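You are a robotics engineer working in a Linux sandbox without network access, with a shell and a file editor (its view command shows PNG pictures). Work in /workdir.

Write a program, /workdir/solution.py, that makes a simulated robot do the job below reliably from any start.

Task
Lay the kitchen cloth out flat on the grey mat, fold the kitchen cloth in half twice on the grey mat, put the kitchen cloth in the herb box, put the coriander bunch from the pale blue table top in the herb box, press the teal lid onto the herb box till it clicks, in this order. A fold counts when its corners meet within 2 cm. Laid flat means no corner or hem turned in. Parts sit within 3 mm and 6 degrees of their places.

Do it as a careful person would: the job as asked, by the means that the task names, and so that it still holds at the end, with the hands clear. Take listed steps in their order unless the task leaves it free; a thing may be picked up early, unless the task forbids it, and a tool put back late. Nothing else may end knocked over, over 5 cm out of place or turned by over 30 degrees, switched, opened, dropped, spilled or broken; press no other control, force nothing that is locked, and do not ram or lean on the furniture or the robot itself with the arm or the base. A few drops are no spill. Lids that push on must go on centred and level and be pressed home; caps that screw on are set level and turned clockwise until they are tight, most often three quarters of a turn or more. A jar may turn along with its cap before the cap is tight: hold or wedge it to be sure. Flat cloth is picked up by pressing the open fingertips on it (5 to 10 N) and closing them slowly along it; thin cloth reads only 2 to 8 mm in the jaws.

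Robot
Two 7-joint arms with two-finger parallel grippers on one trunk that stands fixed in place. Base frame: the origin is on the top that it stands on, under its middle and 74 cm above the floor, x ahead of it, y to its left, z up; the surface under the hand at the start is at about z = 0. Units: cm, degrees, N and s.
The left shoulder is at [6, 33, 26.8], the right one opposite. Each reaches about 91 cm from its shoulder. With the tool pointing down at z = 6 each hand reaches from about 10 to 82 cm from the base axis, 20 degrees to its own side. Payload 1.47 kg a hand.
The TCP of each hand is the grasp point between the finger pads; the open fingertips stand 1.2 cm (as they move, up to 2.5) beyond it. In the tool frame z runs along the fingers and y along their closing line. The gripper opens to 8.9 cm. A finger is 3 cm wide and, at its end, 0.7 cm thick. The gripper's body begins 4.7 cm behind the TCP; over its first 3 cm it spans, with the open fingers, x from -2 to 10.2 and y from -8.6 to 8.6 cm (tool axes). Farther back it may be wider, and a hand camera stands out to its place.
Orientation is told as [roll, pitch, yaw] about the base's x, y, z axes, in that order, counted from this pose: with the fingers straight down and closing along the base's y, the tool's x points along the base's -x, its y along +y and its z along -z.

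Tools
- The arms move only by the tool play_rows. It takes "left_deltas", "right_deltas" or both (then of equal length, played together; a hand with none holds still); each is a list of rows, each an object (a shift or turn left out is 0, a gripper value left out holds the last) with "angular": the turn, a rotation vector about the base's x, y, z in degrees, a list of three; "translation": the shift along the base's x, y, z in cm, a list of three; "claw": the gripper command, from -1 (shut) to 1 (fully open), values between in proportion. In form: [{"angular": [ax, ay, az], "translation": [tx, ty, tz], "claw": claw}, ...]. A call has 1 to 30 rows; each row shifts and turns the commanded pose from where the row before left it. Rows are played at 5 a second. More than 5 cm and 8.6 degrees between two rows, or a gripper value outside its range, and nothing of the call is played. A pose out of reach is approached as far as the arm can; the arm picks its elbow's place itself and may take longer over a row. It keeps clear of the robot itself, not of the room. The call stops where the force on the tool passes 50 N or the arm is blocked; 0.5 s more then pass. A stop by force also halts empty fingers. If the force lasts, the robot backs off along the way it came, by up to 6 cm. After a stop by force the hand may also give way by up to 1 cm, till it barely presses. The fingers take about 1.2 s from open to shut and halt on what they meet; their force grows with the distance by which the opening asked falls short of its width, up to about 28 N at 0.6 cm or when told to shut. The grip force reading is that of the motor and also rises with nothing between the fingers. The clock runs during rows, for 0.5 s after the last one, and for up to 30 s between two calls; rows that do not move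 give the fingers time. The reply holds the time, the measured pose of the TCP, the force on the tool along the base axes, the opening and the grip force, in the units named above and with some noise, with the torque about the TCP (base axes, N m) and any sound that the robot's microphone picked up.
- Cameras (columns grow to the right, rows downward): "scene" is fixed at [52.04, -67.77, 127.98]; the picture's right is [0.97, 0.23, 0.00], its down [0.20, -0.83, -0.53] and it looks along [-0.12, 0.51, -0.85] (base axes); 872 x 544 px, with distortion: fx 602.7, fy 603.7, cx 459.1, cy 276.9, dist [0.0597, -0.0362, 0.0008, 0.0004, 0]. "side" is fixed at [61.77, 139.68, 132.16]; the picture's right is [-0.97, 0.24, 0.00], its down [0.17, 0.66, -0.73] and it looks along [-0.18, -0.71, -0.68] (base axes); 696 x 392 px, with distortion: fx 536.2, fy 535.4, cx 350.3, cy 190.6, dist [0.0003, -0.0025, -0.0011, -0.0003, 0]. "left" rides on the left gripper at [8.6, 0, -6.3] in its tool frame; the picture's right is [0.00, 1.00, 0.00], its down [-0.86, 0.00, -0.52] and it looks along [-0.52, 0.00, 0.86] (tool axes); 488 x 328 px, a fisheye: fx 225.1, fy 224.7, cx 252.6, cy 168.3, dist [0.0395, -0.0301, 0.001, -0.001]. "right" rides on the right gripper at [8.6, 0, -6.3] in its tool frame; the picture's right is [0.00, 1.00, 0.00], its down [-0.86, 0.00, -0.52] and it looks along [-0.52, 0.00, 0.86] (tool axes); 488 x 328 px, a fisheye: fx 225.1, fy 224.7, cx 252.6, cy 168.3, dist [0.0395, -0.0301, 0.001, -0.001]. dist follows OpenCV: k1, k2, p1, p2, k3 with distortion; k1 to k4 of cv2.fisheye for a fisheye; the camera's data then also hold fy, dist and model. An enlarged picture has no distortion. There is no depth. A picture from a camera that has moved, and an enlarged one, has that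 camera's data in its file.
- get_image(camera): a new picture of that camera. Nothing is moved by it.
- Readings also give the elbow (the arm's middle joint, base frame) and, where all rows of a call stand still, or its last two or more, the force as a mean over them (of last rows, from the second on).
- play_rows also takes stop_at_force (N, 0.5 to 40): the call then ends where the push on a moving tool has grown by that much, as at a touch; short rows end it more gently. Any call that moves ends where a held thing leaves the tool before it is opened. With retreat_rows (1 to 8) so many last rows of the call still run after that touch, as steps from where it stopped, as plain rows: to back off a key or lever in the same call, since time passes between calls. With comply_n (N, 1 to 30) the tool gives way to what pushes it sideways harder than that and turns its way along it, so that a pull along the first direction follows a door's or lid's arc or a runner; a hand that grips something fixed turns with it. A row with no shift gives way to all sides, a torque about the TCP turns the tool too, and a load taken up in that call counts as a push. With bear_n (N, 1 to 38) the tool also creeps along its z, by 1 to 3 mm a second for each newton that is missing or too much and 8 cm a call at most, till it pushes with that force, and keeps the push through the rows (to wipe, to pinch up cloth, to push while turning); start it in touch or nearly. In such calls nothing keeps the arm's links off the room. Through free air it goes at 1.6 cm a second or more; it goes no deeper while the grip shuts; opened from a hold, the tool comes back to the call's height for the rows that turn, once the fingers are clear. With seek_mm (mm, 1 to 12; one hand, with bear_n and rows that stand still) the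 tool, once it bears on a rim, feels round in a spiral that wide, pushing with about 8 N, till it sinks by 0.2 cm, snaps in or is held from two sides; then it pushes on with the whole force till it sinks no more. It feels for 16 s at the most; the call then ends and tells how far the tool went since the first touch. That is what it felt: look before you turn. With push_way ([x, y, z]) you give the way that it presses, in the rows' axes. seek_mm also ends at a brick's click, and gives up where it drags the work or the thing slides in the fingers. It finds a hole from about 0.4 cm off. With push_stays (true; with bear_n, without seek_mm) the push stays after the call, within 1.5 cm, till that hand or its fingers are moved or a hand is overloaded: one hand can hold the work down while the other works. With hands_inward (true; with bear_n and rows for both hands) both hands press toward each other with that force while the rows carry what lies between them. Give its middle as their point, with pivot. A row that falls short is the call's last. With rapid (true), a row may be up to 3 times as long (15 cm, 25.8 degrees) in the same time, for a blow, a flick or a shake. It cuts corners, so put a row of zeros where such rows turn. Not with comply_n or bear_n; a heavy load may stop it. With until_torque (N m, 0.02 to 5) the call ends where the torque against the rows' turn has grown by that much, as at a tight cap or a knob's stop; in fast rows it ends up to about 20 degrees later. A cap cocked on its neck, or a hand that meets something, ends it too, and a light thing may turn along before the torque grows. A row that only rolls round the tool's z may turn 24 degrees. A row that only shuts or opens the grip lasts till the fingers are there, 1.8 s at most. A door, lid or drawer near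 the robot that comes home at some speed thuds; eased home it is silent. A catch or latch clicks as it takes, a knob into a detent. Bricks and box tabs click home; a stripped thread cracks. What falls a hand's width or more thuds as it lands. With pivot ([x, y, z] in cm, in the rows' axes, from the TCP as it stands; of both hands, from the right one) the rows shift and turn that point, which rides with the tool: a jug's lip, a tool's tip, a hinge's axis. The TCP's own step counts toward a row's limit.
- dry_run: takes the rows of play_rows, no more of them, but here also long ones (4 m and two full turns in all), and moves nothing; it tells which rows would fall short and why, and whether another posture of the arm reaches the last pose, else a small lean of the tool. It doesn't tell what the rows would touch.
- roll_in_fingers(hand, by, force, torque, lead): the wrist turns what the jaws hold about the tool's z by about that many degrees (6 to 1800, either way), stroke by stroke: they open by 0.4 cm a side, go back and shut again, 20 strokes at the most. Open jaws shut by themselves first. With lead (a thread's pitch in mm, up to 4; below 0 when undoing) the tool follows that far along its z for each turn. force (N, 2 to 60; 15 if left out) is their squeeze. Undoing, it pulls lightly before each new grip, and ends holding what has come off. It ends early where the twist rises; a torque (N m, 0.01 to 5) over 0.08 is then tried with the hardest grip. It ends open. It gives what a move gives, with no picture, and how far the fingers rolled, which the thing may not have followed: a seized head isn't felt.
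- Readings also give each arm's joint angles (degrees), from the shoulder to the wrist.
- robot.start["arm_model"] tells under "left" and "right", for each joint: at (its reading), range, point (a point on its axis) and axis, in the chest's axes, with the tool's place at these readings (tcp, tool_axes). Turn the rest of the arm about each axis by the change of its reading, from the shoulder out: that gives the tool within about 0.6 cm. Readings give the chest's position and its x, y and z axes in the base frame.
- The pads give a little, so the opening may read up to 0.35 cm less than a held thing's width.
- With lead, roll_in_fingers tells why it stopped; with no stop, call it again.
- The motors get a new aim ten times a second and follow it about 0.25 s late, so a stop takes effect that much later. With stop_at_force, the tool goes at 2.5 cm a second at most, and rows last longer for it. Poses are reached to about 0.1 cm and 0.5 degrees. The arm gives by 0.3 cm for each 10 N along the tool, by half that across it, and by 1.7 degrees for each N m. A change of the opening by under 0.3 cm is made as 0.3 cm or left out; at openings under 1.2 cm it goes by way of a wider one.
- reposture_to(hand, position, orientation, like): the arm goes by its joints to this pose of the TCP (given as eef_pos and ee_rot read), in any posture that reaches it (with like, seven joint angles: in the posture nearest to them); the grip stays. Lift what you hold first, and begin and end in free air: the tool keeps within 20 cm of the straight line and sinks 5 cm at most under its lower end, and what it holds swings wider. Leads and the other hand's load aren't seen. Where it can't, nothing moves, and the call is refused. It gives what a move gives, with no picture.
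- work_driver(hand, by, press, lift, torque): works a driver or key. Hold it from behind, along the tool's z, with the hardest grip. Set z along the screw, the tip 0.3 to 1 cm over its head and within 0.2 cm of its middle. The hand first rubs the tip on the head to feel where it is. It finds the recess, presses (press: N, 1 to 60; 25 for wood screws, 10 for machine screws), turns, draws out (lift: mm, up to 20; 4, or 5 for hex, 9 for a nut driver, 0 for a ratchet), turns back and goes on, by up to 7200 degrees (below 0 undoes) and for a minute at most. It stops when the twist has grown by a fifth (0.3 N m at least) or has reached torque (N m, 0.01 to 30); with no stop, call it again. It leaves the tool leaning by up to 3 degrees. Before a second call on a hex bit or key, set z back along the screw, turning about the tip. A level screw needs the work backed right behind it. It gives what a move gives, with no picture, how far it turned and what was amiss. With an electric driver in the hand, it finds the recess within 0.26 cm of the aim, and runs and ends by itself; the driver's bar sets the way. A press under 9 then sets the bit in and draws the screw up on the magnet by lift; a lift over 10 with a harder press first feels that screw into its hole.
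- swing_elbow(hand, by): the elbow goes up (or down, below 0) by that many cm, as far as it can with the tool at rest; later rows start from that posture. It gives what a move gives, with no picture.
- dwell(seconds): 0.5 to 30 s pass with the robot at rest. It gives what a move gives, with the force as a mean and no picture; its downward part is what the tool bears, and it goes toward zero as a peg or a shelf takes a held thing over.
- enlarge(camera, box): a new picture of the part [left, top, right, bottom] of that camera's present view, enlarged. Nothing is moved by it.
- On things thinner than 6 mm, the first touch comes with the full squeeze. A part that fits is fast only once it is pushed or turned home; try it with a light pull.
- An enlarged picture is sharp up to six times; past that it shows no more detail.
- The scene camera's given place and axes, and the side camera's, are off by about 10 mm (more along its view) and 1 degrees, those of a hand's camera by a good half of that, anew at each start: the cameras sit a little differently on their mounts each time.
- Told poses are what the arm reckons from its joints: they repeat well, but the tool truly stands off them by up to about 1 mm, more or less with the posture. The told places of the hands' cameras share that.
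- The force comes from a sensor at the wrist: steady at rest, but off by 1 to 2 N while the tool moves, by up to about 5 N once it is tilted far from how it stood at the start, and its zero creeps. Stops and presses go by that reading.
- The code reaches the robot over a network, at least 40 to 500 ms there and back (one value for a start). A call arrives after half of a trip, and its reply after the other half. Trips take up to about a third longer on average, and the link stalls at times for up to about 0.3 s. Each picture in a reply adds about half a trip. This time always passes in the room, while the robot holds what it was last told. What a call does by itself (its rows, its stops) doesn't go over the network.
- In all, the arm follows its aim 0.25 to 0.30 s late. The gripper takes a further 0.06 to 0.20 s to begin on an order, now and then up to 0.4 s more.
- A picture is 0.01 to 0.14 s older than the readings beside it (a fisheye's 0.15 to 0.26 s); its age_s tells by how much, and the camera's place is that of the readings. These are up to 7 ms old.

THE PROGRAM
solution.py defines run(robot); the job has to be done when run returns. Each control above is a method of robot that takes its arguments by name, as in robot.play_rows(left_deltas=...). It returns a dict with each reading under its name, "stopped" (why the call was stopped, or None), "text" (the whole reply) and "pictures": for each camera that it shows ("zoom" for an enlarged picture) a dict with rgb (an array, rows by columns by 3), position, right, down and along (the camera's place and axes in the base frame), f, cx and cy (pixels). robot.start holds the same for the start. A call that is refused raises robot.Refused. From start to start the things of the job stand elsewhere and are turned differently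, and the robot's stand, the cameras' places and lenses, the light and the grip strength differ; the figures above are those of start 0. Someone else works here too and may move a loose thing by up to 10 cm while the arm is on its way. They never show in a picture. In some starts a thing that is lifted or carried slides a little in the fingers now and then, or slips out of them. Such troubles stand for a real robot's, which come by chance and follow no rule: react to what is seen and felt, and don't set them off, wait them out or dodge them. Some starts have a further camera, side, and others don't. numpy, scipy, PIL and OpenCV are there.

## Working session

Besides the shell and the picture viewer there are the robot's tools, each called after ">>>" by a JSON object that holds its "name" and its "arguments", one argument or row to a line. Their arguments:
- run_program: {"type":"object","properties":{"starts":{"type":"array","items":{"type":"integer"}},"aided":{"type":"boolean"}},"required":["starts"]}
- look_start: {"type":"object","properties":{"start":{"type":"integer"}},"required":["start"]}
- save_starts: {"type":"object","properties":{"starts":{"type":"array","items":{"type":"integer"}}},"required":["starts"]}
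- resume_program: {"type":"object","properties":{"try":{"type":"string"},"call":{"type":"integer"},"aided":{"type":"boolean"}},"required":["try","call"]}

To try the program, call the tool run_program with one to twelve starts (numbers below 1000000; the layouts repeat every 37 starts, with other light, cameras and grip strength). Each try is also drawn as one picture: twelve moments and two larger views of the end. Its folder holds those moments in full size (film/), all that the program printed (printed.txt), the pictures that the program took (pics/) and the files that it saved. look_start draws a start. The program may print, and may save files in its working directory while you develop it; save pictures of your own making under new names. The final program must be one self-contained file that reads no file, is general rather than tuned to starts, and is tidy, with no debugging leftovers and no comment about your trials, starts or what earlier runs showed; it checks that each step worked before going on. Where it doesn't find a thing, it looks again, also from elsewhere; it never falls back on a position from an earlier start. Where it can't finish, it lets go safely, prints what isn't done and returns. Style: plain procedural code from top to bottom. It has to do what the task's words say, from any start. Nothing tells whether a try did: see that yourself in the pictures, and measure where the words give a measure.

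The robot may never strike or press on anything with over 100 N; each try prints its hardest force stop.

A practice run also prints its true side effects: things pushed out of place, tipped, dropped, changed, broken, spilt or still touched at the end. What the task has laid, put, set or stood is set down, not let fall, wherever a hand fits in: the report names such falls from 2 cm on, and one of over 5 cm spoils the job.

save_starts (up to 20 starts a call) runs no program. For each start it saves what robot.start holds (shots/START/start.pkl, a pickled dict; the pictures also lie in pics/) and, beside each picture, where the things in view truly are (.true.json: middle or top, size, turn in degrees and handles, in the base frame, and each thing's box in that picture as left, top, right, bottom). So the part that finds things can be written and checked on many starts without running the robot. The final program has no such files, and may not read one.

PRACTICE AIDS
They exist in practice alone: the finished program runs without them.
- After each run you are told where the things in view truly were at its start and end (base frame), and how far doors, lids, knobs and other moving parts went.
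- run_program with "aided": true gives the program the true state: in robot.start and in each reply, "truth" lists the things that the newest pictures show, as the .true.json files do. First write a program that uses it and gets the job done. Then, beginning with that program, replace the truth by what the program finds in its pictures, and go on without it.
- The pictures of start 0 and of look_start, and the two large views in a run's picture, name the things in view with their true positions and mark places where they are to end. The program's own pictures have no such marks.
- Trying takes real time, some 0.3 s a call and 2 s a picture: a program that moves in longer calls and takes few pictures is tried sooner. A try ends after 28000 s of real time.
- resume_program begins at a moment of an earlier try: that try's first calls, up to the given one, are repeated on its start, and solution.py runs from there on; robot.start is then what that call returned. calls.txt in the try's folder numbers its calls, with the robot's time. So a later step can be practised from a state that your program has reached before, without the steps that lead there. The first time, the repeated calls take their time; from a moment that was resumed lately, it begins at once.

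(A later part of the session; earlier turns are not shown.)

View /tmp/m.png

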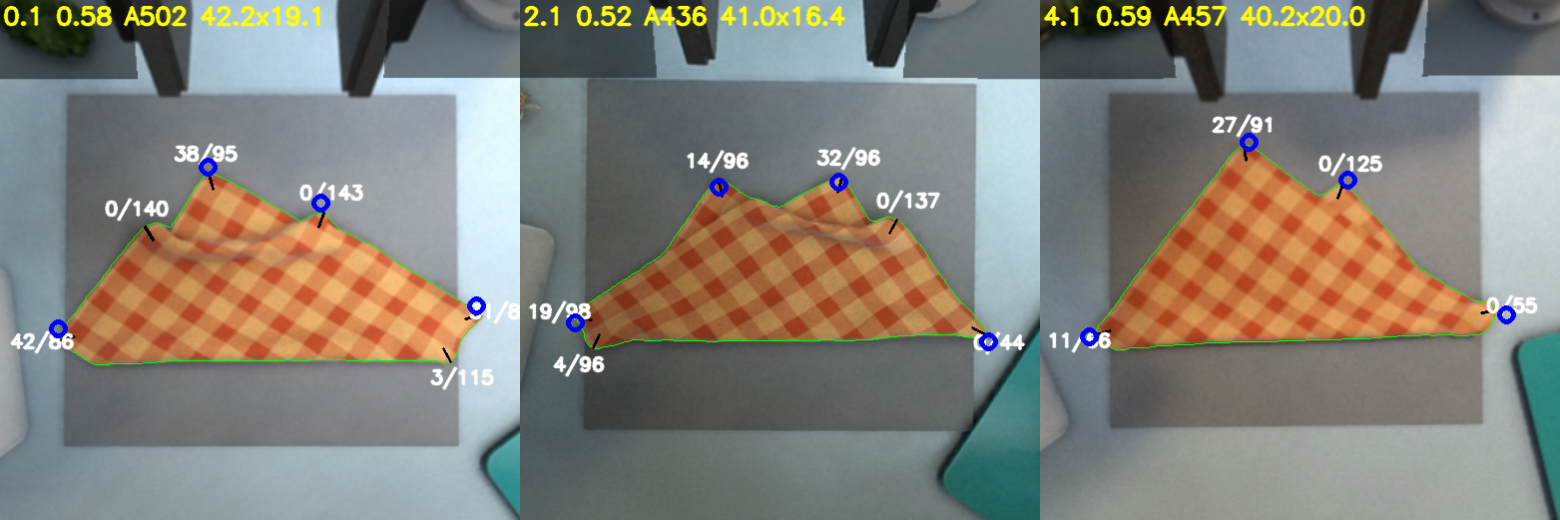

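```bash
cd /workdir; ls; wc -l dev/*.py; cat dev/core.py
```

```text
dev
pics
runs
shots
solution.py
start0
   35 dev/air0.py
  295 dev/cloth.py
  422 dev/core.py
   70 dev/dbg.py
   23 dev/drive.py
   64 dev/exp.py
   34 dev/kin.py
    4 dev/last.py
   74 dev/lib0.py
   10 dev/mont.py
   13 dev/shapes.py
   22 dev/show.py
   53 dev/study.py
 1119 total
import cv2
import numpy as np
from scipy import ndimage, optimize
from scipy.spatial.transform import Rotation

HANDS = ("left", "right")
DOWN = np.diag([-1.0, 1.0, -1.0])
WRIST = 24.7
FULL_WIDTH = 8.9
HAND_BALLS = np.array([[0, 0, 0.5, 2.8], [0, 3, -6, 4.0], [0, -3, -6, 4.0], [8.6, 0, -6.3, 2.8], [-0.5, 0, -12, 5.5],
                       [0, 0, -19, 5.0], [0, 0, -25, 5.5]])
STILL = {"translation": [0.0, 0.0, 0.0]}
now = {}


class Trouble(Exception):
    pass


def unit(v):
    v = np.asarray(v, float)
    return v / max(np.linalg.norm(v), 1e-9)


def heading(v):
    return np.degrees(np.arctan2(v[1], v[0]))


def towards(angle):
    return np.array([np.cos(np.radians(angle)), np.sin(np.radians(angle))])


def wrap(angle, period=360.0):
    return (angle + period / 2) % period - period / 2


def axes_of(pose):
    lean = Rotation.from_rotvec([pose[5], -pose[4], 0], degrees=True)
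    return (lean * Rotation.from_euler("z", pose[3], degrees=True)).as_matrix() @ DOWN


def shoulder(hand):
    return np.add(now["model"][hand]["point"][0], now["reading"]["chest position"])


def bearing(hand, xy):
    return heading(np.asarray(xy[:2]) - shoulder(hand)[:2])


def pose_of(hand):
    reading = now["reading"]
    place = np.array(reading[hand + "_eef_pos"], float)
    turn = Rotation.from_euler("xyz", reading[hand + "_ee_rot"], degrees=True)
    fingers = turn.apply([0, 0, -1.0])
    lean = unit(fingers[:2]) * np.degrees(np.arccos(np.clip(-fingers[2], -1, 1)))
    rest = Rotation.from_rotvec([lean[1], -lean[0], 0], degrees=True).inv() * turn
    yaw = heading(rest.apply([1.0, 0, 0]))
    wrist = reading[hand + "_joint angles"][6] * np.sign(now["model"][hand]["axis"][6][2])
    guess = bearing(hand, place) + wrist - 180
    return np.r_[place, guess + wrap(yaw - guess), lean]


def span(hand, pose):
    fingers = axes_of(pose)[:, 2]
    arm = pose[:3] - WRIST * fingers - shoulder(hand)
    return np.linalg.norm(arm - 7.6 * unit(arm - fingers * (arm @ fingers)))


def aim(hand, xy, z, yaw, lean=(0, 0), period=360.0):
    middle = bearing(hand, xy) - 180
    pose = np.r_[xy[0], xy[1], z, middle + wrap(yaw - middle, period), lean]
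    outward = towards(bearing(hand, xy))
    for _ in range(45):
        length = span(hand, pose)
        if 16.5 < length < 61:
            break
        pose[4:] += outward if length >= 61 else -outward
    return pose


def arm_balls(hand, pose):
    """Balls (x, y, z, radius) that cover the hand and the forearm, with the elbow up."""
    axes, base = axes_of(pose), shoulder(hand)
    arm = pose[:3] - WRIST * axes[:, 2] - base
    wrist = arm - 7.6 * unit(arm - axes[:, 2] * (arm @ axes[:, 2]))
    length = np.linalg.norm(wrist)
    along = np.clip((length ** 2 + 29.8 ** 2 - 35.1 ** 2) / (2 * length), -29.8, 29.8)
    elbow = unit(wrist) * along + unit([0, 0, 1] - unit(wrist) * unit(wrist)[2]) * np.sqrt(29.8 ** 2 - along ** 2)
    forearm = np.c_[base + np.linspace(wrist, elbow, 5), np.full(5, 6.5)]
    return np.vstack([np.c_[pose[:3] + HAND_BALLS[:, :3] @ axes.T, HAND_BALLS[:, 3]], forearm])


def gap_between(first, second):
    return np.min(np.linalg.norm(first[:, None, :3] - second[None, :, :3], axis=2) - first[:, 3:] - second[:, 3])


def clearance(left_poses, right_poses):
    return min(gap_between(arm_balls("left", left), arm_balls("right", right))
               for left, right in zip(left_poses, right_poses))


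def strain(hand, pose):
    """How awkward a pose is: 0 for an easy one, 1 and more for one to avoid."""
    twist = max(0, abs(pose[3] - bearing(hand, pose) + 180) - 100) / 35
    return twist ** 2 + np.abs(axes_of(pose)[2, :2]) @ [1.5, 5]


def raised(pose, z):
    return np.r_[pose[:2], z, pose[3:]]


def claw_for(width):
    return float(np.clip(2 * width / FULL_WIDTH - 1, -1, 1))


def play(rows, **options):
    count = len(next(iter(rows.values())))
    for first in range(0, count, 30):
        part = {hand + "_deltas": steps[first:first + 30] for hand, steps in rows.items()}
        now["reading"] = now["robot"].play_rows(**part, **options)
        if now["reading"]["stopped"]:
            break
    return now["reading"]["stopped"]


def move(paths, speed=24.0, widths=None, **options):
    """Take the hands through their lists of poses in step; tells why the move was stopped, if it was."""
    paths = {hand: np.vstack([pose_of(hand), path]) for hand, path in paths.items()}
    legs = np.array([np.diff(path, axis=0) for path in paths.values()])
    turn = np.abs(legs[:, :, 3]) + np.linalg.norm(legs[:, :, 4:], axis=2)
    cost = np.maximum(np.linalg.norm(legs[:, :, :3], axis=2) * 5 / speed, turn / 8.3).max(axis=0)
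    marks = np.r_[0, np.cumsum(cost + 1e-6)]
    ticks = np.linspace(0, marks[-1], int(np.ceil(marks[-1])) + 1)
    poses = {hand: np.stack([np.interp(ticks, marks, column) for column in path.T], axis=1)
             for hand, path in paths.items()}
    both = [poses.get(hand, [pose_of(hand)] * len(ticks)) for hand in HANDS]
    if clearance(*both) < min(0, clearance(both[0][:1], both[1][:1])) - 0.5:
        raise Trouble("the arms are in each other's way")
    rows = {hand: [] for hand in paths}
    for hand in paths:
        for before, after in zip(poses[hand], poses[hand][1:]):
            turn = Rotation.from_matrix(axes_of(after) @ axes_of(before).T).as_rotvec(degrees=True)
            row = {"translation": (after[:3] - before[:3]).tolist(), "angular": turn.tolist()}
            if widths and hand in widths:
                row["claw"] = claw_for(widths[hand])
            rows[hand].append(row)
    return play(rows, **options)


def travel(goals, height=14.0, width=None):
    """Go up to a safe height, across, and down to the goal of each hand."""
    paths = {}
    for hand, goal in goals.items():
        here = pose_of(hand)
        start = here if here[2] > height else aim(hand, here, height, here[3], here[4:])
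        end = goal if goal[2] > height else aim(hand, goal, height, goal[3], goal[4:])
        paths[hand] = [start, *way_round(hand, start, end), goal]
    return move(paths, widths=None if width is None else dict.fromkeys(goals, width))


def way_round(hand, start, end):
    """Poses from start to end that keep their distance from the hand's own shoulder."""
    base = shoulder(hand)[:2]
    least = min(24.0, *(np.linalg.norm(pose[:2] - base) for pose in (start, end)))
    poses = np.linspace(start, end, 7)[1:]
    for pose in poses:
        pose[:2] = base + unit(pose[:2] - base) * max(least, np.linalg.norm(pose[:2] - base))
    return poses


def set_jaws(hands, width):
    play({hand: [{"claw": claw_for(width)}] for hand in hands})


def width_of(hand):
    return now["reading"][hand + "_width"]


def force_on(hand):
    return np.array(now["reading"][hand + "_wrist_force"])


def joints_for(hand, pose):
    model = now["model"][hand]
    side = np.sign(model["axis"][0][2])
    angle = bearing(hand, pose)
    return [side * angle, 0, 0, 100, 0, 90, side * (angle - pose[3] - 180)]


def settle_posture(hand, pose):
    angles = Rotation.from_matrix(axes_of(pose) @ DOWN).as_euler("xyz", degrees=True)
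    now["reading"] = now["robot"].reposture_to(hand=hand, position=pose[:3].tolist(), orientation=angles.tolist(),
                                               like=[float(a) for a in joints_for(hand, pose)])


def project(picture, points):
    rays = np.asarray(points, float) - picture["position"]
    x, y, z = (rays @ picture[axis] for axis in ("right", "down", "along"))
    if picture.get("model") == "fisheye":
        radius = np.maximum(np.hypot(x, y), 1e-9)
        angle = np.arctan2(radius, z)
        scale = angle * np.polyval([*picture["dist"][3::-1], 1], angle ** 2) / radius
        scale = np.where(angle < 1.15, scale, 1e3)
        u, v = x * scale, y * scale
    else:
        z = np.maximum(z, 1e-3)
        u, v = x / z, y / z
        if picture.get("model") == "radial":
            k1, k2, p1, p2, k3 = picture["dist"]
            r2 = np.minimum(u * u + v * v, 2)
            gain = np.polyval([k3, k2, k1, 1], r2)
            u, v = u * gain + 2 * p1 * u * v + p2 * (r2 + 2 * u * u), v * gain + p1 * (r2 + 2 * v * v) + 2 * p2 * u * v
    return np.stack([picture["f"] * u + picture["cx"], picture.get("fy", picture["f"]) * v + picture["cy"]], axis=-1)


def snap(camera):
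    return now["robot"].get_image(camera=camera)["pictures"][camera]


CAMERA_IN_TOOL = np.array([8.6, 0.0, -6.3])
MAT_SIZE = (39.0, 35.0)
MAT_Z = 0.3


def corrected(picture, error=None):
    error = now["camera_error"][picture["hand"]] if error is None else error
    axes = np.stack([picture["right"], picture["down"], picture["along"]], axis=1)
    turned = axes @ Rotation.from_rotvec(error[3:], degrees=True).as_matrix()
    return dict(picture, position=picture["position"] + axes @ error[:3],
                right=turned[:, 0], down=turned[:, 1], along=turned[:, 2])


def sample(picture, points):
    """Colours at world points, and which of those points the picture shows."""
    pixels = project(picture, points).astype(np.float32)
    u, v = pixels[..., 0], pixels[..., 1]
    height, width = picture["rgb"].shape[:2]
    colours = cv2.remap(picture["rgb"].astype(np.float32), u, v, cv2.INTER_LINEAR, borderMode=cv2.BORDER_REPLICATE)
    rays = np.asarray(points, float) - picture["position"]
    side, low, deep = (rays @ picture[axis] for axis in ("right", "down", "along"))
    fingers = (low > 0.17 * deep) & (np.abs(side) > 0.3 * deep) | (low > 0.62 * deep)
    return colours, (u > 1) & (u < width - 2) & (v > 1) & (v < height - 2) & ~fingers


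def top_view(picture, centre, half, z, step):
    """The picture as seen straight from above on the plane at height z; rows run along x and columns along y."""
    ticks = np.arange(-half, half + step / 2, step)
    x, y = np.meshgrid(centre[0] + ticks, centre[1] + ticks, indexing="ij")
    colours, seen = sample(picture, np.stack([x, y, np.full_like(x, z)], axis=-1))
    return {"rgb": colours, "seen": seen, "xy": np.stack([x, y], axis=-1), "step": step, "picture": picture}


def tones(rgb):
    """Log brightness, red over blue, and red over green."""
    logs = np.log(rgb + 8.0)
    return logs.mean(axis=-1), logs[..., 0] - logs[..., 2], logs[..., 0] - logs[..., 1]


def frame_of(angle):
    return np.array([towards(angle), towards(angle + 90)])


def side_points(size, margin, spacing):
    """Points along the sides of a centred rectangle, their outward normals and the numbers of their sides."""
    points, normals, sides = [], [], []
    for side, normal in enumerate(np.array([[1.0, 0], [0, 1], [-1, 0], [0, -1]])):
        reach = size[1 - side % 2] / 2 - margin
        for along in np.arange(-reach, reach + 1e-6, spacing):
            points.append(normal * size[side % 2] / 2 + along * np.abs(normal[::-1]))
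            normals.append(normal)
            sides.append(side)
    return np.array(points), np.array(normals), np.array(sides)


def match_rectangle(view, field, size, gap):
    """The centre, turn and score of the rectangle across whose sides the field falls most evenly."""
    step, best = view["step"], (None, 0.0, -np.inf)
    points, normals, sides = side_points(size, 1.5, 1.5)
    pad = int(np.hypot(*size) / 2 / step + gap / step + 2)
    padded = np.pad(np.where(view["seen"], field, np.nan), pad, constant_values=np.nan).astype(np.float32)
    count = field.shape[0]
    for angle in range(0, 180, 3):
        totals = np.zeros((4, count, count), np.float32)
        inner = np.round((points - gap * normals) @ frame_of(angle) / step).astype(int) + pad
        outer = np.round((points + gap * normals) @ frame_of(angle) / step).astype(int) + pad
        for (a, b), (c, d), side in zip(inner, outer, sides):
            drop = padded[a:a + count, b:b + count] - padded[c:c + count, d:d + count]
            totals[side] += np.nan_to_num(np.clip(drop, -1, 1)) / np.sum(sides == side)
        score = (totals.mean(axis=0) + totals.min(axis=0)) / 2
        index = np.unravel_index(np.argmax(score), score.shape)
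        if score[index] > best[2]:
            best = (view["xy"][index], float(angle), float(score[index]))
    return best


def edge_points(picture, field_of, centre, angle, size, z, reach, least):
    """World points at which the field falls most steeply across the sides of a rectangle, with their sides."""
    points, normals, sides = side_points(size, 2.5, 0.5)
    offsets = np.arange(-reach, reach + 0.01, 0.05)
    lines = centre + (points[:, None] + offsets[None, :, None] * normals[:, None]) @ frame_of(angle)
    colours, seen = sample(picture, np.dstack([lines, np.full(lines.shape[:2], z)]))
    field = ndimage.gaussian_filter1d(field_of(colours), 1.0, axis=0)
    fall = -ndimage.gaussian_filter1d(field, 4.0, axis=1, order=1) * 10
    peak = fall.argmax(axis=1)
    rows = np.arange(len(peak))
    good = seen.all(axis=1) & (fall[rows, peak] > least) & (peak > 2) & (peak < len(offsets) - 3)
    return np.c_[lines[rows, peak], np.full(len(rows), z)][good], sides[good]


def side_misfit(points, sides, centre, angle, size):
    local = (points[:, :2] - centre) @ frame_of(angle).T
    return local[np.arange(len(sides)), sides % 2] * np.where(sides < 2, 1, -1) - np.asarray(size)[sides % 2] / 2


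def softened(misfit, slack):
    """Misfits with the large ones played down, for a fit that stray points do not pull off."""
    return np.sign(misfit) * slack * np.sqrt(np.log1p((misfit / slack) ** 2))


def to_plane(picture, rays, z):
    """Where rays, given in the camera's own axes, meet the plane at height z."""
    ways = rays @ np.stack([picture["right"], picture["down"], picture["along"]])
    return picture["position"] + ways * ((z - picture["position"][2]) / ways[:, 2:])


def rays_to(picture, points):
    return (points - picture["position"]) @ np.stack([picture["right"], picture["down"], picture["along"]], axis=1)


def mat_field(rgb):
    """High on the dark grey of the mat and low on the pale blue around it."""
    light, warm, _ = tones(rgb)
    return (np.clip(warm, -0.5, 0.4) - light) / 0.25


def spot_mat(picture):
    view = top_view(picture, picture["position"], 60, MAT_Z, 0.8)
    field = cv2.GaussianBlur(mat_field(view["rgb"]), (0, 0), 0.6)
    return match_rectangle(view, field, MAT_SIZE, 1.3)


def calibrate(pictures, centre, angle):
    """Fit the mat's rectangle and the mounting errors of both hand cameras to the mat's edges in several views."""
    spread = np.tile([0.4, 0.4, 0.4, 0.5, 0.5, 0.5], 2)
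    values = np.r_[centre, angle, MAT_SIZE, np.zeros(12)]

    def camera(picture, values):
        return corrected(picture, values[5:].reshape(2, 6)[HANDS.index(picture["hand"])])

    def misfit(values, edges, slack):
        off = np.concatenate([side_misfit(to_plane(camera(picture, values), rays, MAT_Z), sides, values[:2], values[2],
                                          values[3:5]) for picture, rays, sides in edges])
        return np.r_[softened(off, slack), 0.3 * values[5:] / spread, values[3:5] - MAT_SIZE]

    for reach, slack in ((3.0, 0.5), (1.4, 0.15), (0.8, 0.08)):
        edges = []
        for picture in pictures:
            view = camera(picture, values)
            points, sides = edge_points(view, mat_field, values[:2], values[2], values[3:5], MAT_Z, reach, 0.3)
            edges.append((picture, rays_to(view, points), sides))
        fit = optimize.least_squares(misfit, values, args=(edges, slack), x_scale="jac")
        values = fit.x
    now["camera_error"] = dict(zip(HANDS, values[5:].reshape(2, 6)))
    return {"centre": values[:2], "angle": values[2], "size": values[3:5], "misfit": np.median(np.abs(fit.fun))}


def view_pose(hand, xy, height, yaw=180.0, lean=15.0):
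    """A pose of the hand, as near as the arm gets, with its camera at this height over the place."""
    tilt = -lean * towards(yaw)
    offset = axes_of(np.r_[0, 0, 0, yaw, tilt]) @ CAMERA_IN_TOOL
    place = np.asarray(xy[:2]) - offset[:2]
    radius = np.linalg.norm(place - shoulder(hand)[:2])
    place = place + towards(bearing(hand, place)) * (np.clip(radius, 21, 68) - radius)
    return aim(hand, place, height - offset[2], yaw, tilt)


def shoot(hand, centre=None, half=None, z=0.0):
    """A picture from the hand's camera: all of its view, or enlarged on a square of the table."""
    if centre is None:
        return dict(snap(hand), hand=hand)
    pose = pose_of(hand)
    axes = axes_of(pose)
    lens = dict(now["lenses"][hand], position=pose[:3] + axes @ CAMERA_IN_TOOL, right=axes[:, 1],
                down=axes @ [-0.856, 0, -0.516], along=axes @ [-0.516, 0, 0.856])
    ring = [[*(np.asarray(centre[:2]) + 1.05 * half * towards(angle)), z] for angle in range(0, 360, 15)]
    pixels = np.clip(project(lens, ring), 0, lens["rgb"].shape[1::-1])
    box = [int(v) for v in (*pixels.min(axis=0), *pixels.max(axis=0))]
    return dict(now["robot"].enlarge(camera=hand, box=box)["pictures"]["zoom"], hand=hand)


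def park_pose(hand):
    """A place for the idle hand, high beside the mat."""
    middle = now["mat"]["centre"][1]
    return aim(hand, [36, max(middle + 36, 42) if hand == "left" else min(middle - 36, -10)], 33, -180)


def other(hand):
    return HANDS[1 - HANDS.index(hand)]


def look(hand, centre, half, z=MAT_Z, height=38.0, yaw=180.0):
    """Park the other hand, bring this one over the place and take an enlarged picture of it."""
    travel({hand: view_pose(hand, centre, height, yaw), other(hand): park_pose(other(hand))})
    return shoot(hand, centre, half, z)


def survey():
    """Bring both arms into a posture with the elbows up, find the mat and true up the hand cameras on its edges."""
    pictures = []
    for hand, y in (("left", 42), ("right", -10)):
        settle_posture(hand, aim(hand, [40, y], 45, -180, (20, 0)))
    for hand in HANDS:
        pictures.append(shoot(hand))
    centre, angle, score = max(map(spot_mat, pictures), key=lambda found: found[2])
    now["mat"] = {"centre": centre}
    views = []
    for hand in HANDS:
        middle = bearing(hand, centre) - 180
        for turn, height in ((-100, 36), (0, 38), (100, 32)):
            views.append(look(hand, centre, 28, height=height, yaw=middle + turn))
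    now["mat"] = calibrate(pictures + views, centre, angle)
    return pictures
```

```bash
cd /workdir; cat dev/cloth.py
```

```text
from core import *

CLOTH_SIZE = (32.2, 25.0)
TIP_DEPTH = 2.5


def cloth_mask(view):
    rgb = cv2.GaussianBlur(view["rgb"], (0, 0), 0.08 / view["step"] + 0.3)
    light, warm, red = tones(rgb)
    plain = view["seen"] & (warm < 0.35) & (light > 4)
    warm, red = warm - np.percentile(warm[plain], 75), red - np.percentile(red[plain], 75)
    checks = (red > 0.62) & view["seen"] & (light > 3.4)
    near = ndimage.distance_transform_edt(~checks) * view["step"] < 3.6
    mask = (warm > 0.33) & (red > 0.08) & near & view["seen"]
    size = int(0.3 / view["step"]) * 2 + 1
    disc = cv2.getStructuringElement(cv2.MORPH_ELLIPSE, (size, size))
    mask = cv2.morphologyEx(cv2.morphologyEx(mask.astype(np.uint8), cv2.MORPH_CLOSE, disc), cv2.MORPH_OPEN, disc)
    labels, count = ndimage.label(mask)
    if not count:
        return None
    index = np.arange(1, count + 1)
    mix = np.minimum(ndimage.sum(checks, labels, index), ndimage.sum(red < 0.5, labels, index))
    if mix.max() * view["step"] ** 2 < 8:
        return None
    return ndimage.binary_fill_holes(labels == index[mix.argmax()])


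def outline_of(view, mask):
    """The mask's outline as world points 0.1 cm apart, counter-clockwise."""
    contours, _ = cv2.findContours(mask.astype(np.uint8), cv2.RETR_EXTERNAL, cv2.CHAIN_APPROX_NONE)
    pixels = max(contours, key=len)[:, 0]
    points = ndimage.gaussian_filter1d(view["xy"][pixels[:, 1], pixels[:, 0]], 1.5, axis=0, mode="wrap")
    if cv2.contourArea(points.astype(np.float32), oriented=True) < 0:
        points = points[::-1]
    run = np.r_[0, np.cumsum(np.linalg.norm(np.diff(points, axis=0), axis=1))]
    return np.stack([np.interp(np.arange(0, run[-1], 0.1), run, column) for column in points.T], axis=1)


def cross(a, b):
    return a[..., 0] * b[..., 1] - a[..., 1] * b[..., 0]


def find_tips(view, mask, outline):
    """The outline's convex tips; 'clean' tells how much each looks like one bare corner of the cloth."""
    ahead, behind = np.roll(outline, -25, axis=0) - outline, np.roll(outline, 25, axis=0) - outline
    opening = np.degrees(np.arctan2(cross(ahead, behind), np.sum(ahead * behind, axis=1))) % 360
    peaks = np.flatnonzero((opening < 145) & (opening == ndimage.minimum_filter1d(opening, 35, mode="wrap")))
    red = ndimage.gaussian_filter(tones(view["rgb"])[2], 0.2 / view["step"])
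    slope = np.gradient(red, axis=0) + 1j * np.gradient(red, axis=1)
    inside = ndimage.distance_transform_edt(mask) * view["step"] > 0.55
    tips = []
    for peak in peaks:
        sides, rough = [], 0.0
        for way in (1, -1):
            points = outline[(peak + way * np.arange(6, 42)) % len(outline)]
            _, spread, axes = np.linalg.svd(points - points.mean(axis=0), full_matrices=False)
            sides.append(axes[0] * np.sign(axes[0] @ (points[-1] - points[0])))
            rough = max(rough, spread[1] / 6)
        angle = (heading(sides[1]) - heading(sides[0])) % 360
        inward = towards(heading(sides[0]) + angle / 2)
        patch = slope[inside & (np.linalg.norm(view["xy"] - outline[peak], axis=-1) < 6)]
        grain = np.sum(patch ** 4 / (np.abs(patch) ** 2 + 1e-12)) / (np.sum(np.abs(patch) ** 2) + 1e-9)
        aligned = -np.real(grain * np.exp(-4j * np.radians(heading(inward))))
        clean = np.clip(aligned / 0.6, 0, 1) * np.exp(-((angle - 87) / 28) ** 2 - (rough / 0.25) ** 2)
        tips.append({"at": outline[peak], "inward": inward, "sides": sides, "angle": angle, "clean": clean,
                     "aligned": aligned, "rough": rough})
    return tips


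def read_cloth(view):
    mask = cloth_mask(view)
    if mask is None:
        return None
    outline = outline_of(view, mask)
    centre, size, angle = cv2.minAreaRect(outline.astype(np.float32))
    if size[0] < size[1]:
        size, angle = size[::-1], angle + 90
    whole = not np.any(ndimage.binary_dilation(mask, iterations=3) & ~ndimage.binary_erosion(view["seen"]))
    return {"view": view, "mask": mask, "outline": outline, "tips": find_tips(view, mask, outline), "whole": whole,
            "area": mask.sum() * view["step"] ** 2, "centre": np.array(centre), "size": np.array(size), "angle": angle}


def fit_rectangle(outline, centre, angle, size):
    """The rectangle that follows most of an outline, and how far the outline stays from each of its corners."""
    def misfit(values):
        local = (outline[::4] - values[:2]) @ frame_of(values[2]).T
        return np.max(np.abs(local) - values[3:] / 2, axis=1)

    values = optimize.least_squares(misfit, np.r_[centre, angle, size], loss="cauchy", f_scale=0.25).x
    corners = values[:2] + (np.array([[1, 1], [-1, 1], [-1, -1], [1, -1]]) * values[3:] / 2) @ frame_of(values[2])
    gaps = np.linalg.norm(outline[None] - corners[:, None], axis=2).min(axis=1)
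    return {"centre": values[:2], "angle": values[2], "size": values[3:], "corners": corners, "gaps": gaps,
            "bulge": np.max(np.abs(misfit(values)))}


def cloth_places(pictures):
    """Where wide pictures show the cloth."""
    shapes = [read_cloth(top_view(corrected(picture), picture["position"], 55, 1.0, 0.25)) for picture in pictures]
    return [shape["centre"] for shape in shapes if shape]


def see_cloth(guess, half=26.0, z=0.6):
    """The cloth's shape as seen from above; the search widens if it is not where it was expected."""
    middle = now["mat"]["centre"]
    elsewhere = [middle, middle + [-8, 32], middle + [-8, -20]]
    for _ in range(7):
        picture = corrected(look("left", guess, half, z))
        shape = read_cloth(top_view(picture, guess, half, z, 0.12))
        if shape and shape["whole"]:
            return dict(shape, box=fit_rectangle(shape["outline"], shape["centre"], shape["angle"], shape["size"]))
        places = cloth_places([shoot("left")]) or [elsewhere[0]]
        guess, half, elsewhere = places[0], 27.0, elsewhere[1:] + elsewhere[:1]
    raise Trouble("the cloth is not to be seen")


def ground_at(xy):
    mat = now["mat"]
    return MAT_Z * np.all(np.abs((xy - mat["centre"]) @ frame_of(mat["angle"]).T) < mat["size"] / 2)


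def grip_pose(hand, xy, yaw, period=180.0):
    """The pose in which the fingertips are just over the cloth at this place."""
    pose = aim(hand, xy, 3.3, yaw, period=period)
    axes = axes_of(pose)
    pose[:3] = np.r_[xy, ground_at(xy) + 0.45 + 1.5 * abs(axes[2, 0])] - TIP_DEPTH * axes[:, 2]
    return pose


def pinch(grips, width, force=10.0):
    """Press the open fingertips on the cloth and close them along it; tells whether each hand holds it."""
    above = {hand: raised(pose, pose[2] + 3) for hand, pose in grips.items()}
    if travel(above, width=width) or move({hand: [pose] for hand, pose in grips.items()}, speed=8):
        return False
    play({hand: [STILL] * 2 for hand in grips}, bear_n=force)
    closing = [{"claw": claw_for(step), "translation": [0, 0, 0.001]} for step in np.linspace(width, 0, 6)[1:]]
    play({hand: closing + [STILL] for hand in grips}, bear_n=force)
    return holding(grips)


def holding(hands):
    return all(width_of(hand) > 0.14 for hand in hands)


def let_go(hands, width=4.0):
    """Lower what the hands hold to the table, open them and draw them back along the fingers."""
    poses = {hand: pose_of(hand) for hand in hands}
    if any(pose[2] > 5 and width_of(hand) > 0.05 for hand, pose in poses.items()):
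        middle = now["mat"]["centre"]
        shift = middle - np.mean([pose[:2] for pose in poses.values()], axis=0)
        move({hand: [aim(hand, pose[:2] + shift, min(pose[2], 14), pose[3]), aim(hand, pose[:2] + shift, 5, pose[3])]
              for hand, pose in poses.items()}, speed=15)
    set_jaws(hands, width)
    poses = {hand: pose_of(hand) for hand in hands}
    move({hand: [np.r_[pose[:3] - 7 * axes_of(pose)[:, 2], pose[3:]]] for hand, pose in poses.items()})


def tip_grip(tip, depth):
    return tip["at"] + depth * tip["inward"]


def trail_cloth(shape, tried):
    """Lift the cloth by one tip and trail it out over the mat, so that a corner comes to lie at the far end."""
    def cost(tip):
        pose = grip_pose("left", tip_grip(tip, 3), heading(tip["inward"]))
        again = sum(np.linalg.norm(tip["at"] - place) < 3 for place in tried)
        return strain("left", pose) + 1.5 * again + tip["angle"] / 150 - tip["clean"] - np.linalg.norm(
            tip["at"] - shape["centre"]) / 12

    tip = min(shape["tips"], key=cost)
    tried.append(tip["at"])
    grip = grip_pose("left", tip_grip(tip, 3), heading(tip["inward"]))
    if not pinch({"left": grip}, 5.0):
        let_go(["left"])
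        return shape["centre"]
    middle = now["mat"]["centre"]
    start, end = np.array([31.0, middle[1] + 26]), np.array([37.0, middle[1] - 14])
    top = aim("left", (grip[:2] + start) / 2, 36, grip[3])
    if not move({"left": [aim("left", grip, 16, grip[3]), top, aim("left", start, 43, -180)]}):
        move({"left": [aim("left", start + share * (end - start), z, -180)
                       for share, z in ((0.2, 38), (0.9, 8), (1, 4))]}, speed=18)
    let_go(["left"])
    return middle


def edge_pairs(shape):
    """Pairs of tips worth holding with both hands, each with its merit and the length of cloth that would hang."""
    tips, pairs = shape["tips"], []
    for first in tips:
        for second in tips:
            chord = second["at"] - first["at"]
            length = np.linalg.norm(chord)
            if length < 19:
                continue
            skew = min(abs(wrap(heading(side) - heading(chord))) for side in first["sides"])
            straight = first["clean"] * np.exp(-(skew / 13) ** 2) * (0.65 + 0.35 * second["clean"])
            for held, hanging, worth in ((*CLOTH_SIZE, 1.0), (*CLOTH_SIZE[::-1], 0.6)):
                merit = worth * straight * np.exp(-((length - held + 0.8) / 3) ** 2)
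                pairs.append((merit, first, second, hanging))
            across = min(length / 36, 1) ** 2 * (0.1 + 0.12 * first["clean"] + 0.05 * second["clean"])
            pairs.append((across, first, second, CLOTH_SIZE[1]))
    return sorted(pairs, key=lambda pair: -pair[0])


def pair_poses(middle, gap, turn, z, yaws, lean=(0, 0)):
    """Poses of both hands, a gap apart on a line turned so far from the y axis."""
    half = gap / 2 * towards(90 + turn)
    return {"left": aim("left", middle + half, z, yaws["left"] + turn, lean),
            "right": aim("right", middle - half, z, yaws["right"] + turn, lean)}


def through(steps):
    return {hand: [step[hand] for step in steps] for hand in HANDS}


def plan_lay(shape, tips, hanging, depth):
    """The easiest way to take two tips and lay the cloth out from them, with its cost."""
    mat, best = now["mat"]["centre"], {"cost": np.inf}
    for order in (tips, tips[::-1]):
        places = {hand: tip_grip(tip, depth) for hand, tip in zip(HANDS, order)}
        line, middle = places["left"] - places["right"], (places["left"] + places["right"]) / 2
        turn, gap = wrap(heading(line) - 90), np.linalg.norm(line)
        way = np.sign(cross(line, np.mean(shape["outline"], axis=0) - middle))
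        end = np.array([mat[0] + 3.5 + way * (hanging / 2 - 0.7 * depth), mat[1]])
        start = end - [way * (hanging + 4), 0]
        for flips in ((0, 0), (0, 180), (180, 0), (180, 180)):
            grips = {hand: grip_pose(hand, places[hand], heading(tip["inward"]) + flip, 360)
                     for hand, tip, flip in zip(HANDS, order, flips)}
            yaws = {hand: grips[hand][3] - turn for hand in HANDS}
            lift = [pair_poses(middle + share * (start - middle), gap - 1, turn * (1 - share), z, yaws)
                    for share, z in ((0, 10), (0.2, 18), (0.5, hanging), (0.8, hanging + 3), (1, hanging + 3))]
            paths = through([grips, *lift, pair_poses(end, gap, 0, 3.3, yaws)])
            cost = sum(strain(hand, path[0]) + 0.5 * strain(hand, path[-1]) for hand, path in paths.items())
            cost += abs(turn) / 150 + 3 * any(np.abs(np.diff(path, axis=0)[:, 3]).max() > 120 for path in paths.values())
            if cost < min(best["cost"], 3) and clearance(*paths.values()) > 1.5:
                best = {"cost": cost, "grips": grips, "lift": lift, "yaws": yaws, "start": start, "end": end,
                        "gap": gap, "hanging": hanging}
    return best


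def stretch(middle, gap, z, yaws):
    """Draw the hands apart in small steps until the held edge is taut; gives the gap that just spans it."""
    def pull():
        return (force_on("right")[1] - force_on("left")[1]) / 2

    slack = pull()
    for _ in range(7):
        gap += 0.9
        if move(through([pair_poses(middle, gap, 0, z, yaws)]), speed=4) or not holding(HANDS):
            return None
        if pull() - slack > 0.7:
            return gap - 0.2 - (pull() - slack) / 3
    return gap


def lay_cloth(plan, width):
    """Hang the cloth from both hands and draw it down on to the mat; tells whether both kept their hold."""
    start, end, yaws, z = plan["start"], plan["end"], plan["yaws"], plan["hanging"] + 3
    gap = (pinch(plan["grips"], width) and not move(through(plan["lift"]), speed=18) and holding(HANDS)
           and stretch(start, plan["gap"] - 1, z, yaws))
    if gap:
        way = unit(end - start)
        slope = ((start + 8 * way, z - 4.5), (end - 6 * way, 8), (end - 3 * way, 4.4), (end, 3.3))
        move(through([pair_poses(middle, gap, 0, height, yaws) for middle, height in slope]), speed=15)
    let_go(HANDS)
    return bool(gap)


def lies_flat(shape):
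    box, mat = shape["box"], now["mat"]
    inside = np.abs((box["corners"] - mat["centre"]) @ frame_of(mat["angle"]).T) < mat["size"] / 2 + 0.5
    return (np.all(np.abs(box["size"] - CLOTH_SIZE) < 1.1) and box["gaps"].max() < 1.3 and box["bulge"] < 1.5
            and inside.all() and abs(wrap(box["angle"] - 90, 180)) < 20)


def flatten(guess):
    """Work the cloth out until it lies flat on the mat; gives its shape."""
    tried, widest, stalls = [], 0.0, 0
    for turn in range(14):
        shape = see_cloth(guess)
        if lies_flat(shape):
            return shape
        stalls = 0 if shape["area"] > widest + 15 else stalls + 1
        widest, plan = max(widest, shape["area"]), None
        on_mat = np.linalg.norm(shape["centre"] - now["mat"]["centre"]) < 20
        if on_mat and (stalls < 3 or shape["area"] > 0.85 * np.prod(CLOTH_SIZE)):
            options = [(merit, plan_lay(shape, tips, hanging, 2.9)) for merit, *tips, hanging in edge_pairs(shape)[:8]]
            options = [(merit / (1 + plan["cost"] / 3), plan) for merit, plan in options if merit > 0.06]
            merit, plan = max(options, key=lambda option: option[0], default=(0, None))
            plan = plan if merit > 0 else None
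        if plan:
            lay_cloth(plan, 4.2)
            guess = now["mat"]["centre"] + [3, 0]
        else:
            guess, widest = trail_cloth(shape, tried), 0.0
    raise Trouble("the cloth does not come to lie flat")
```

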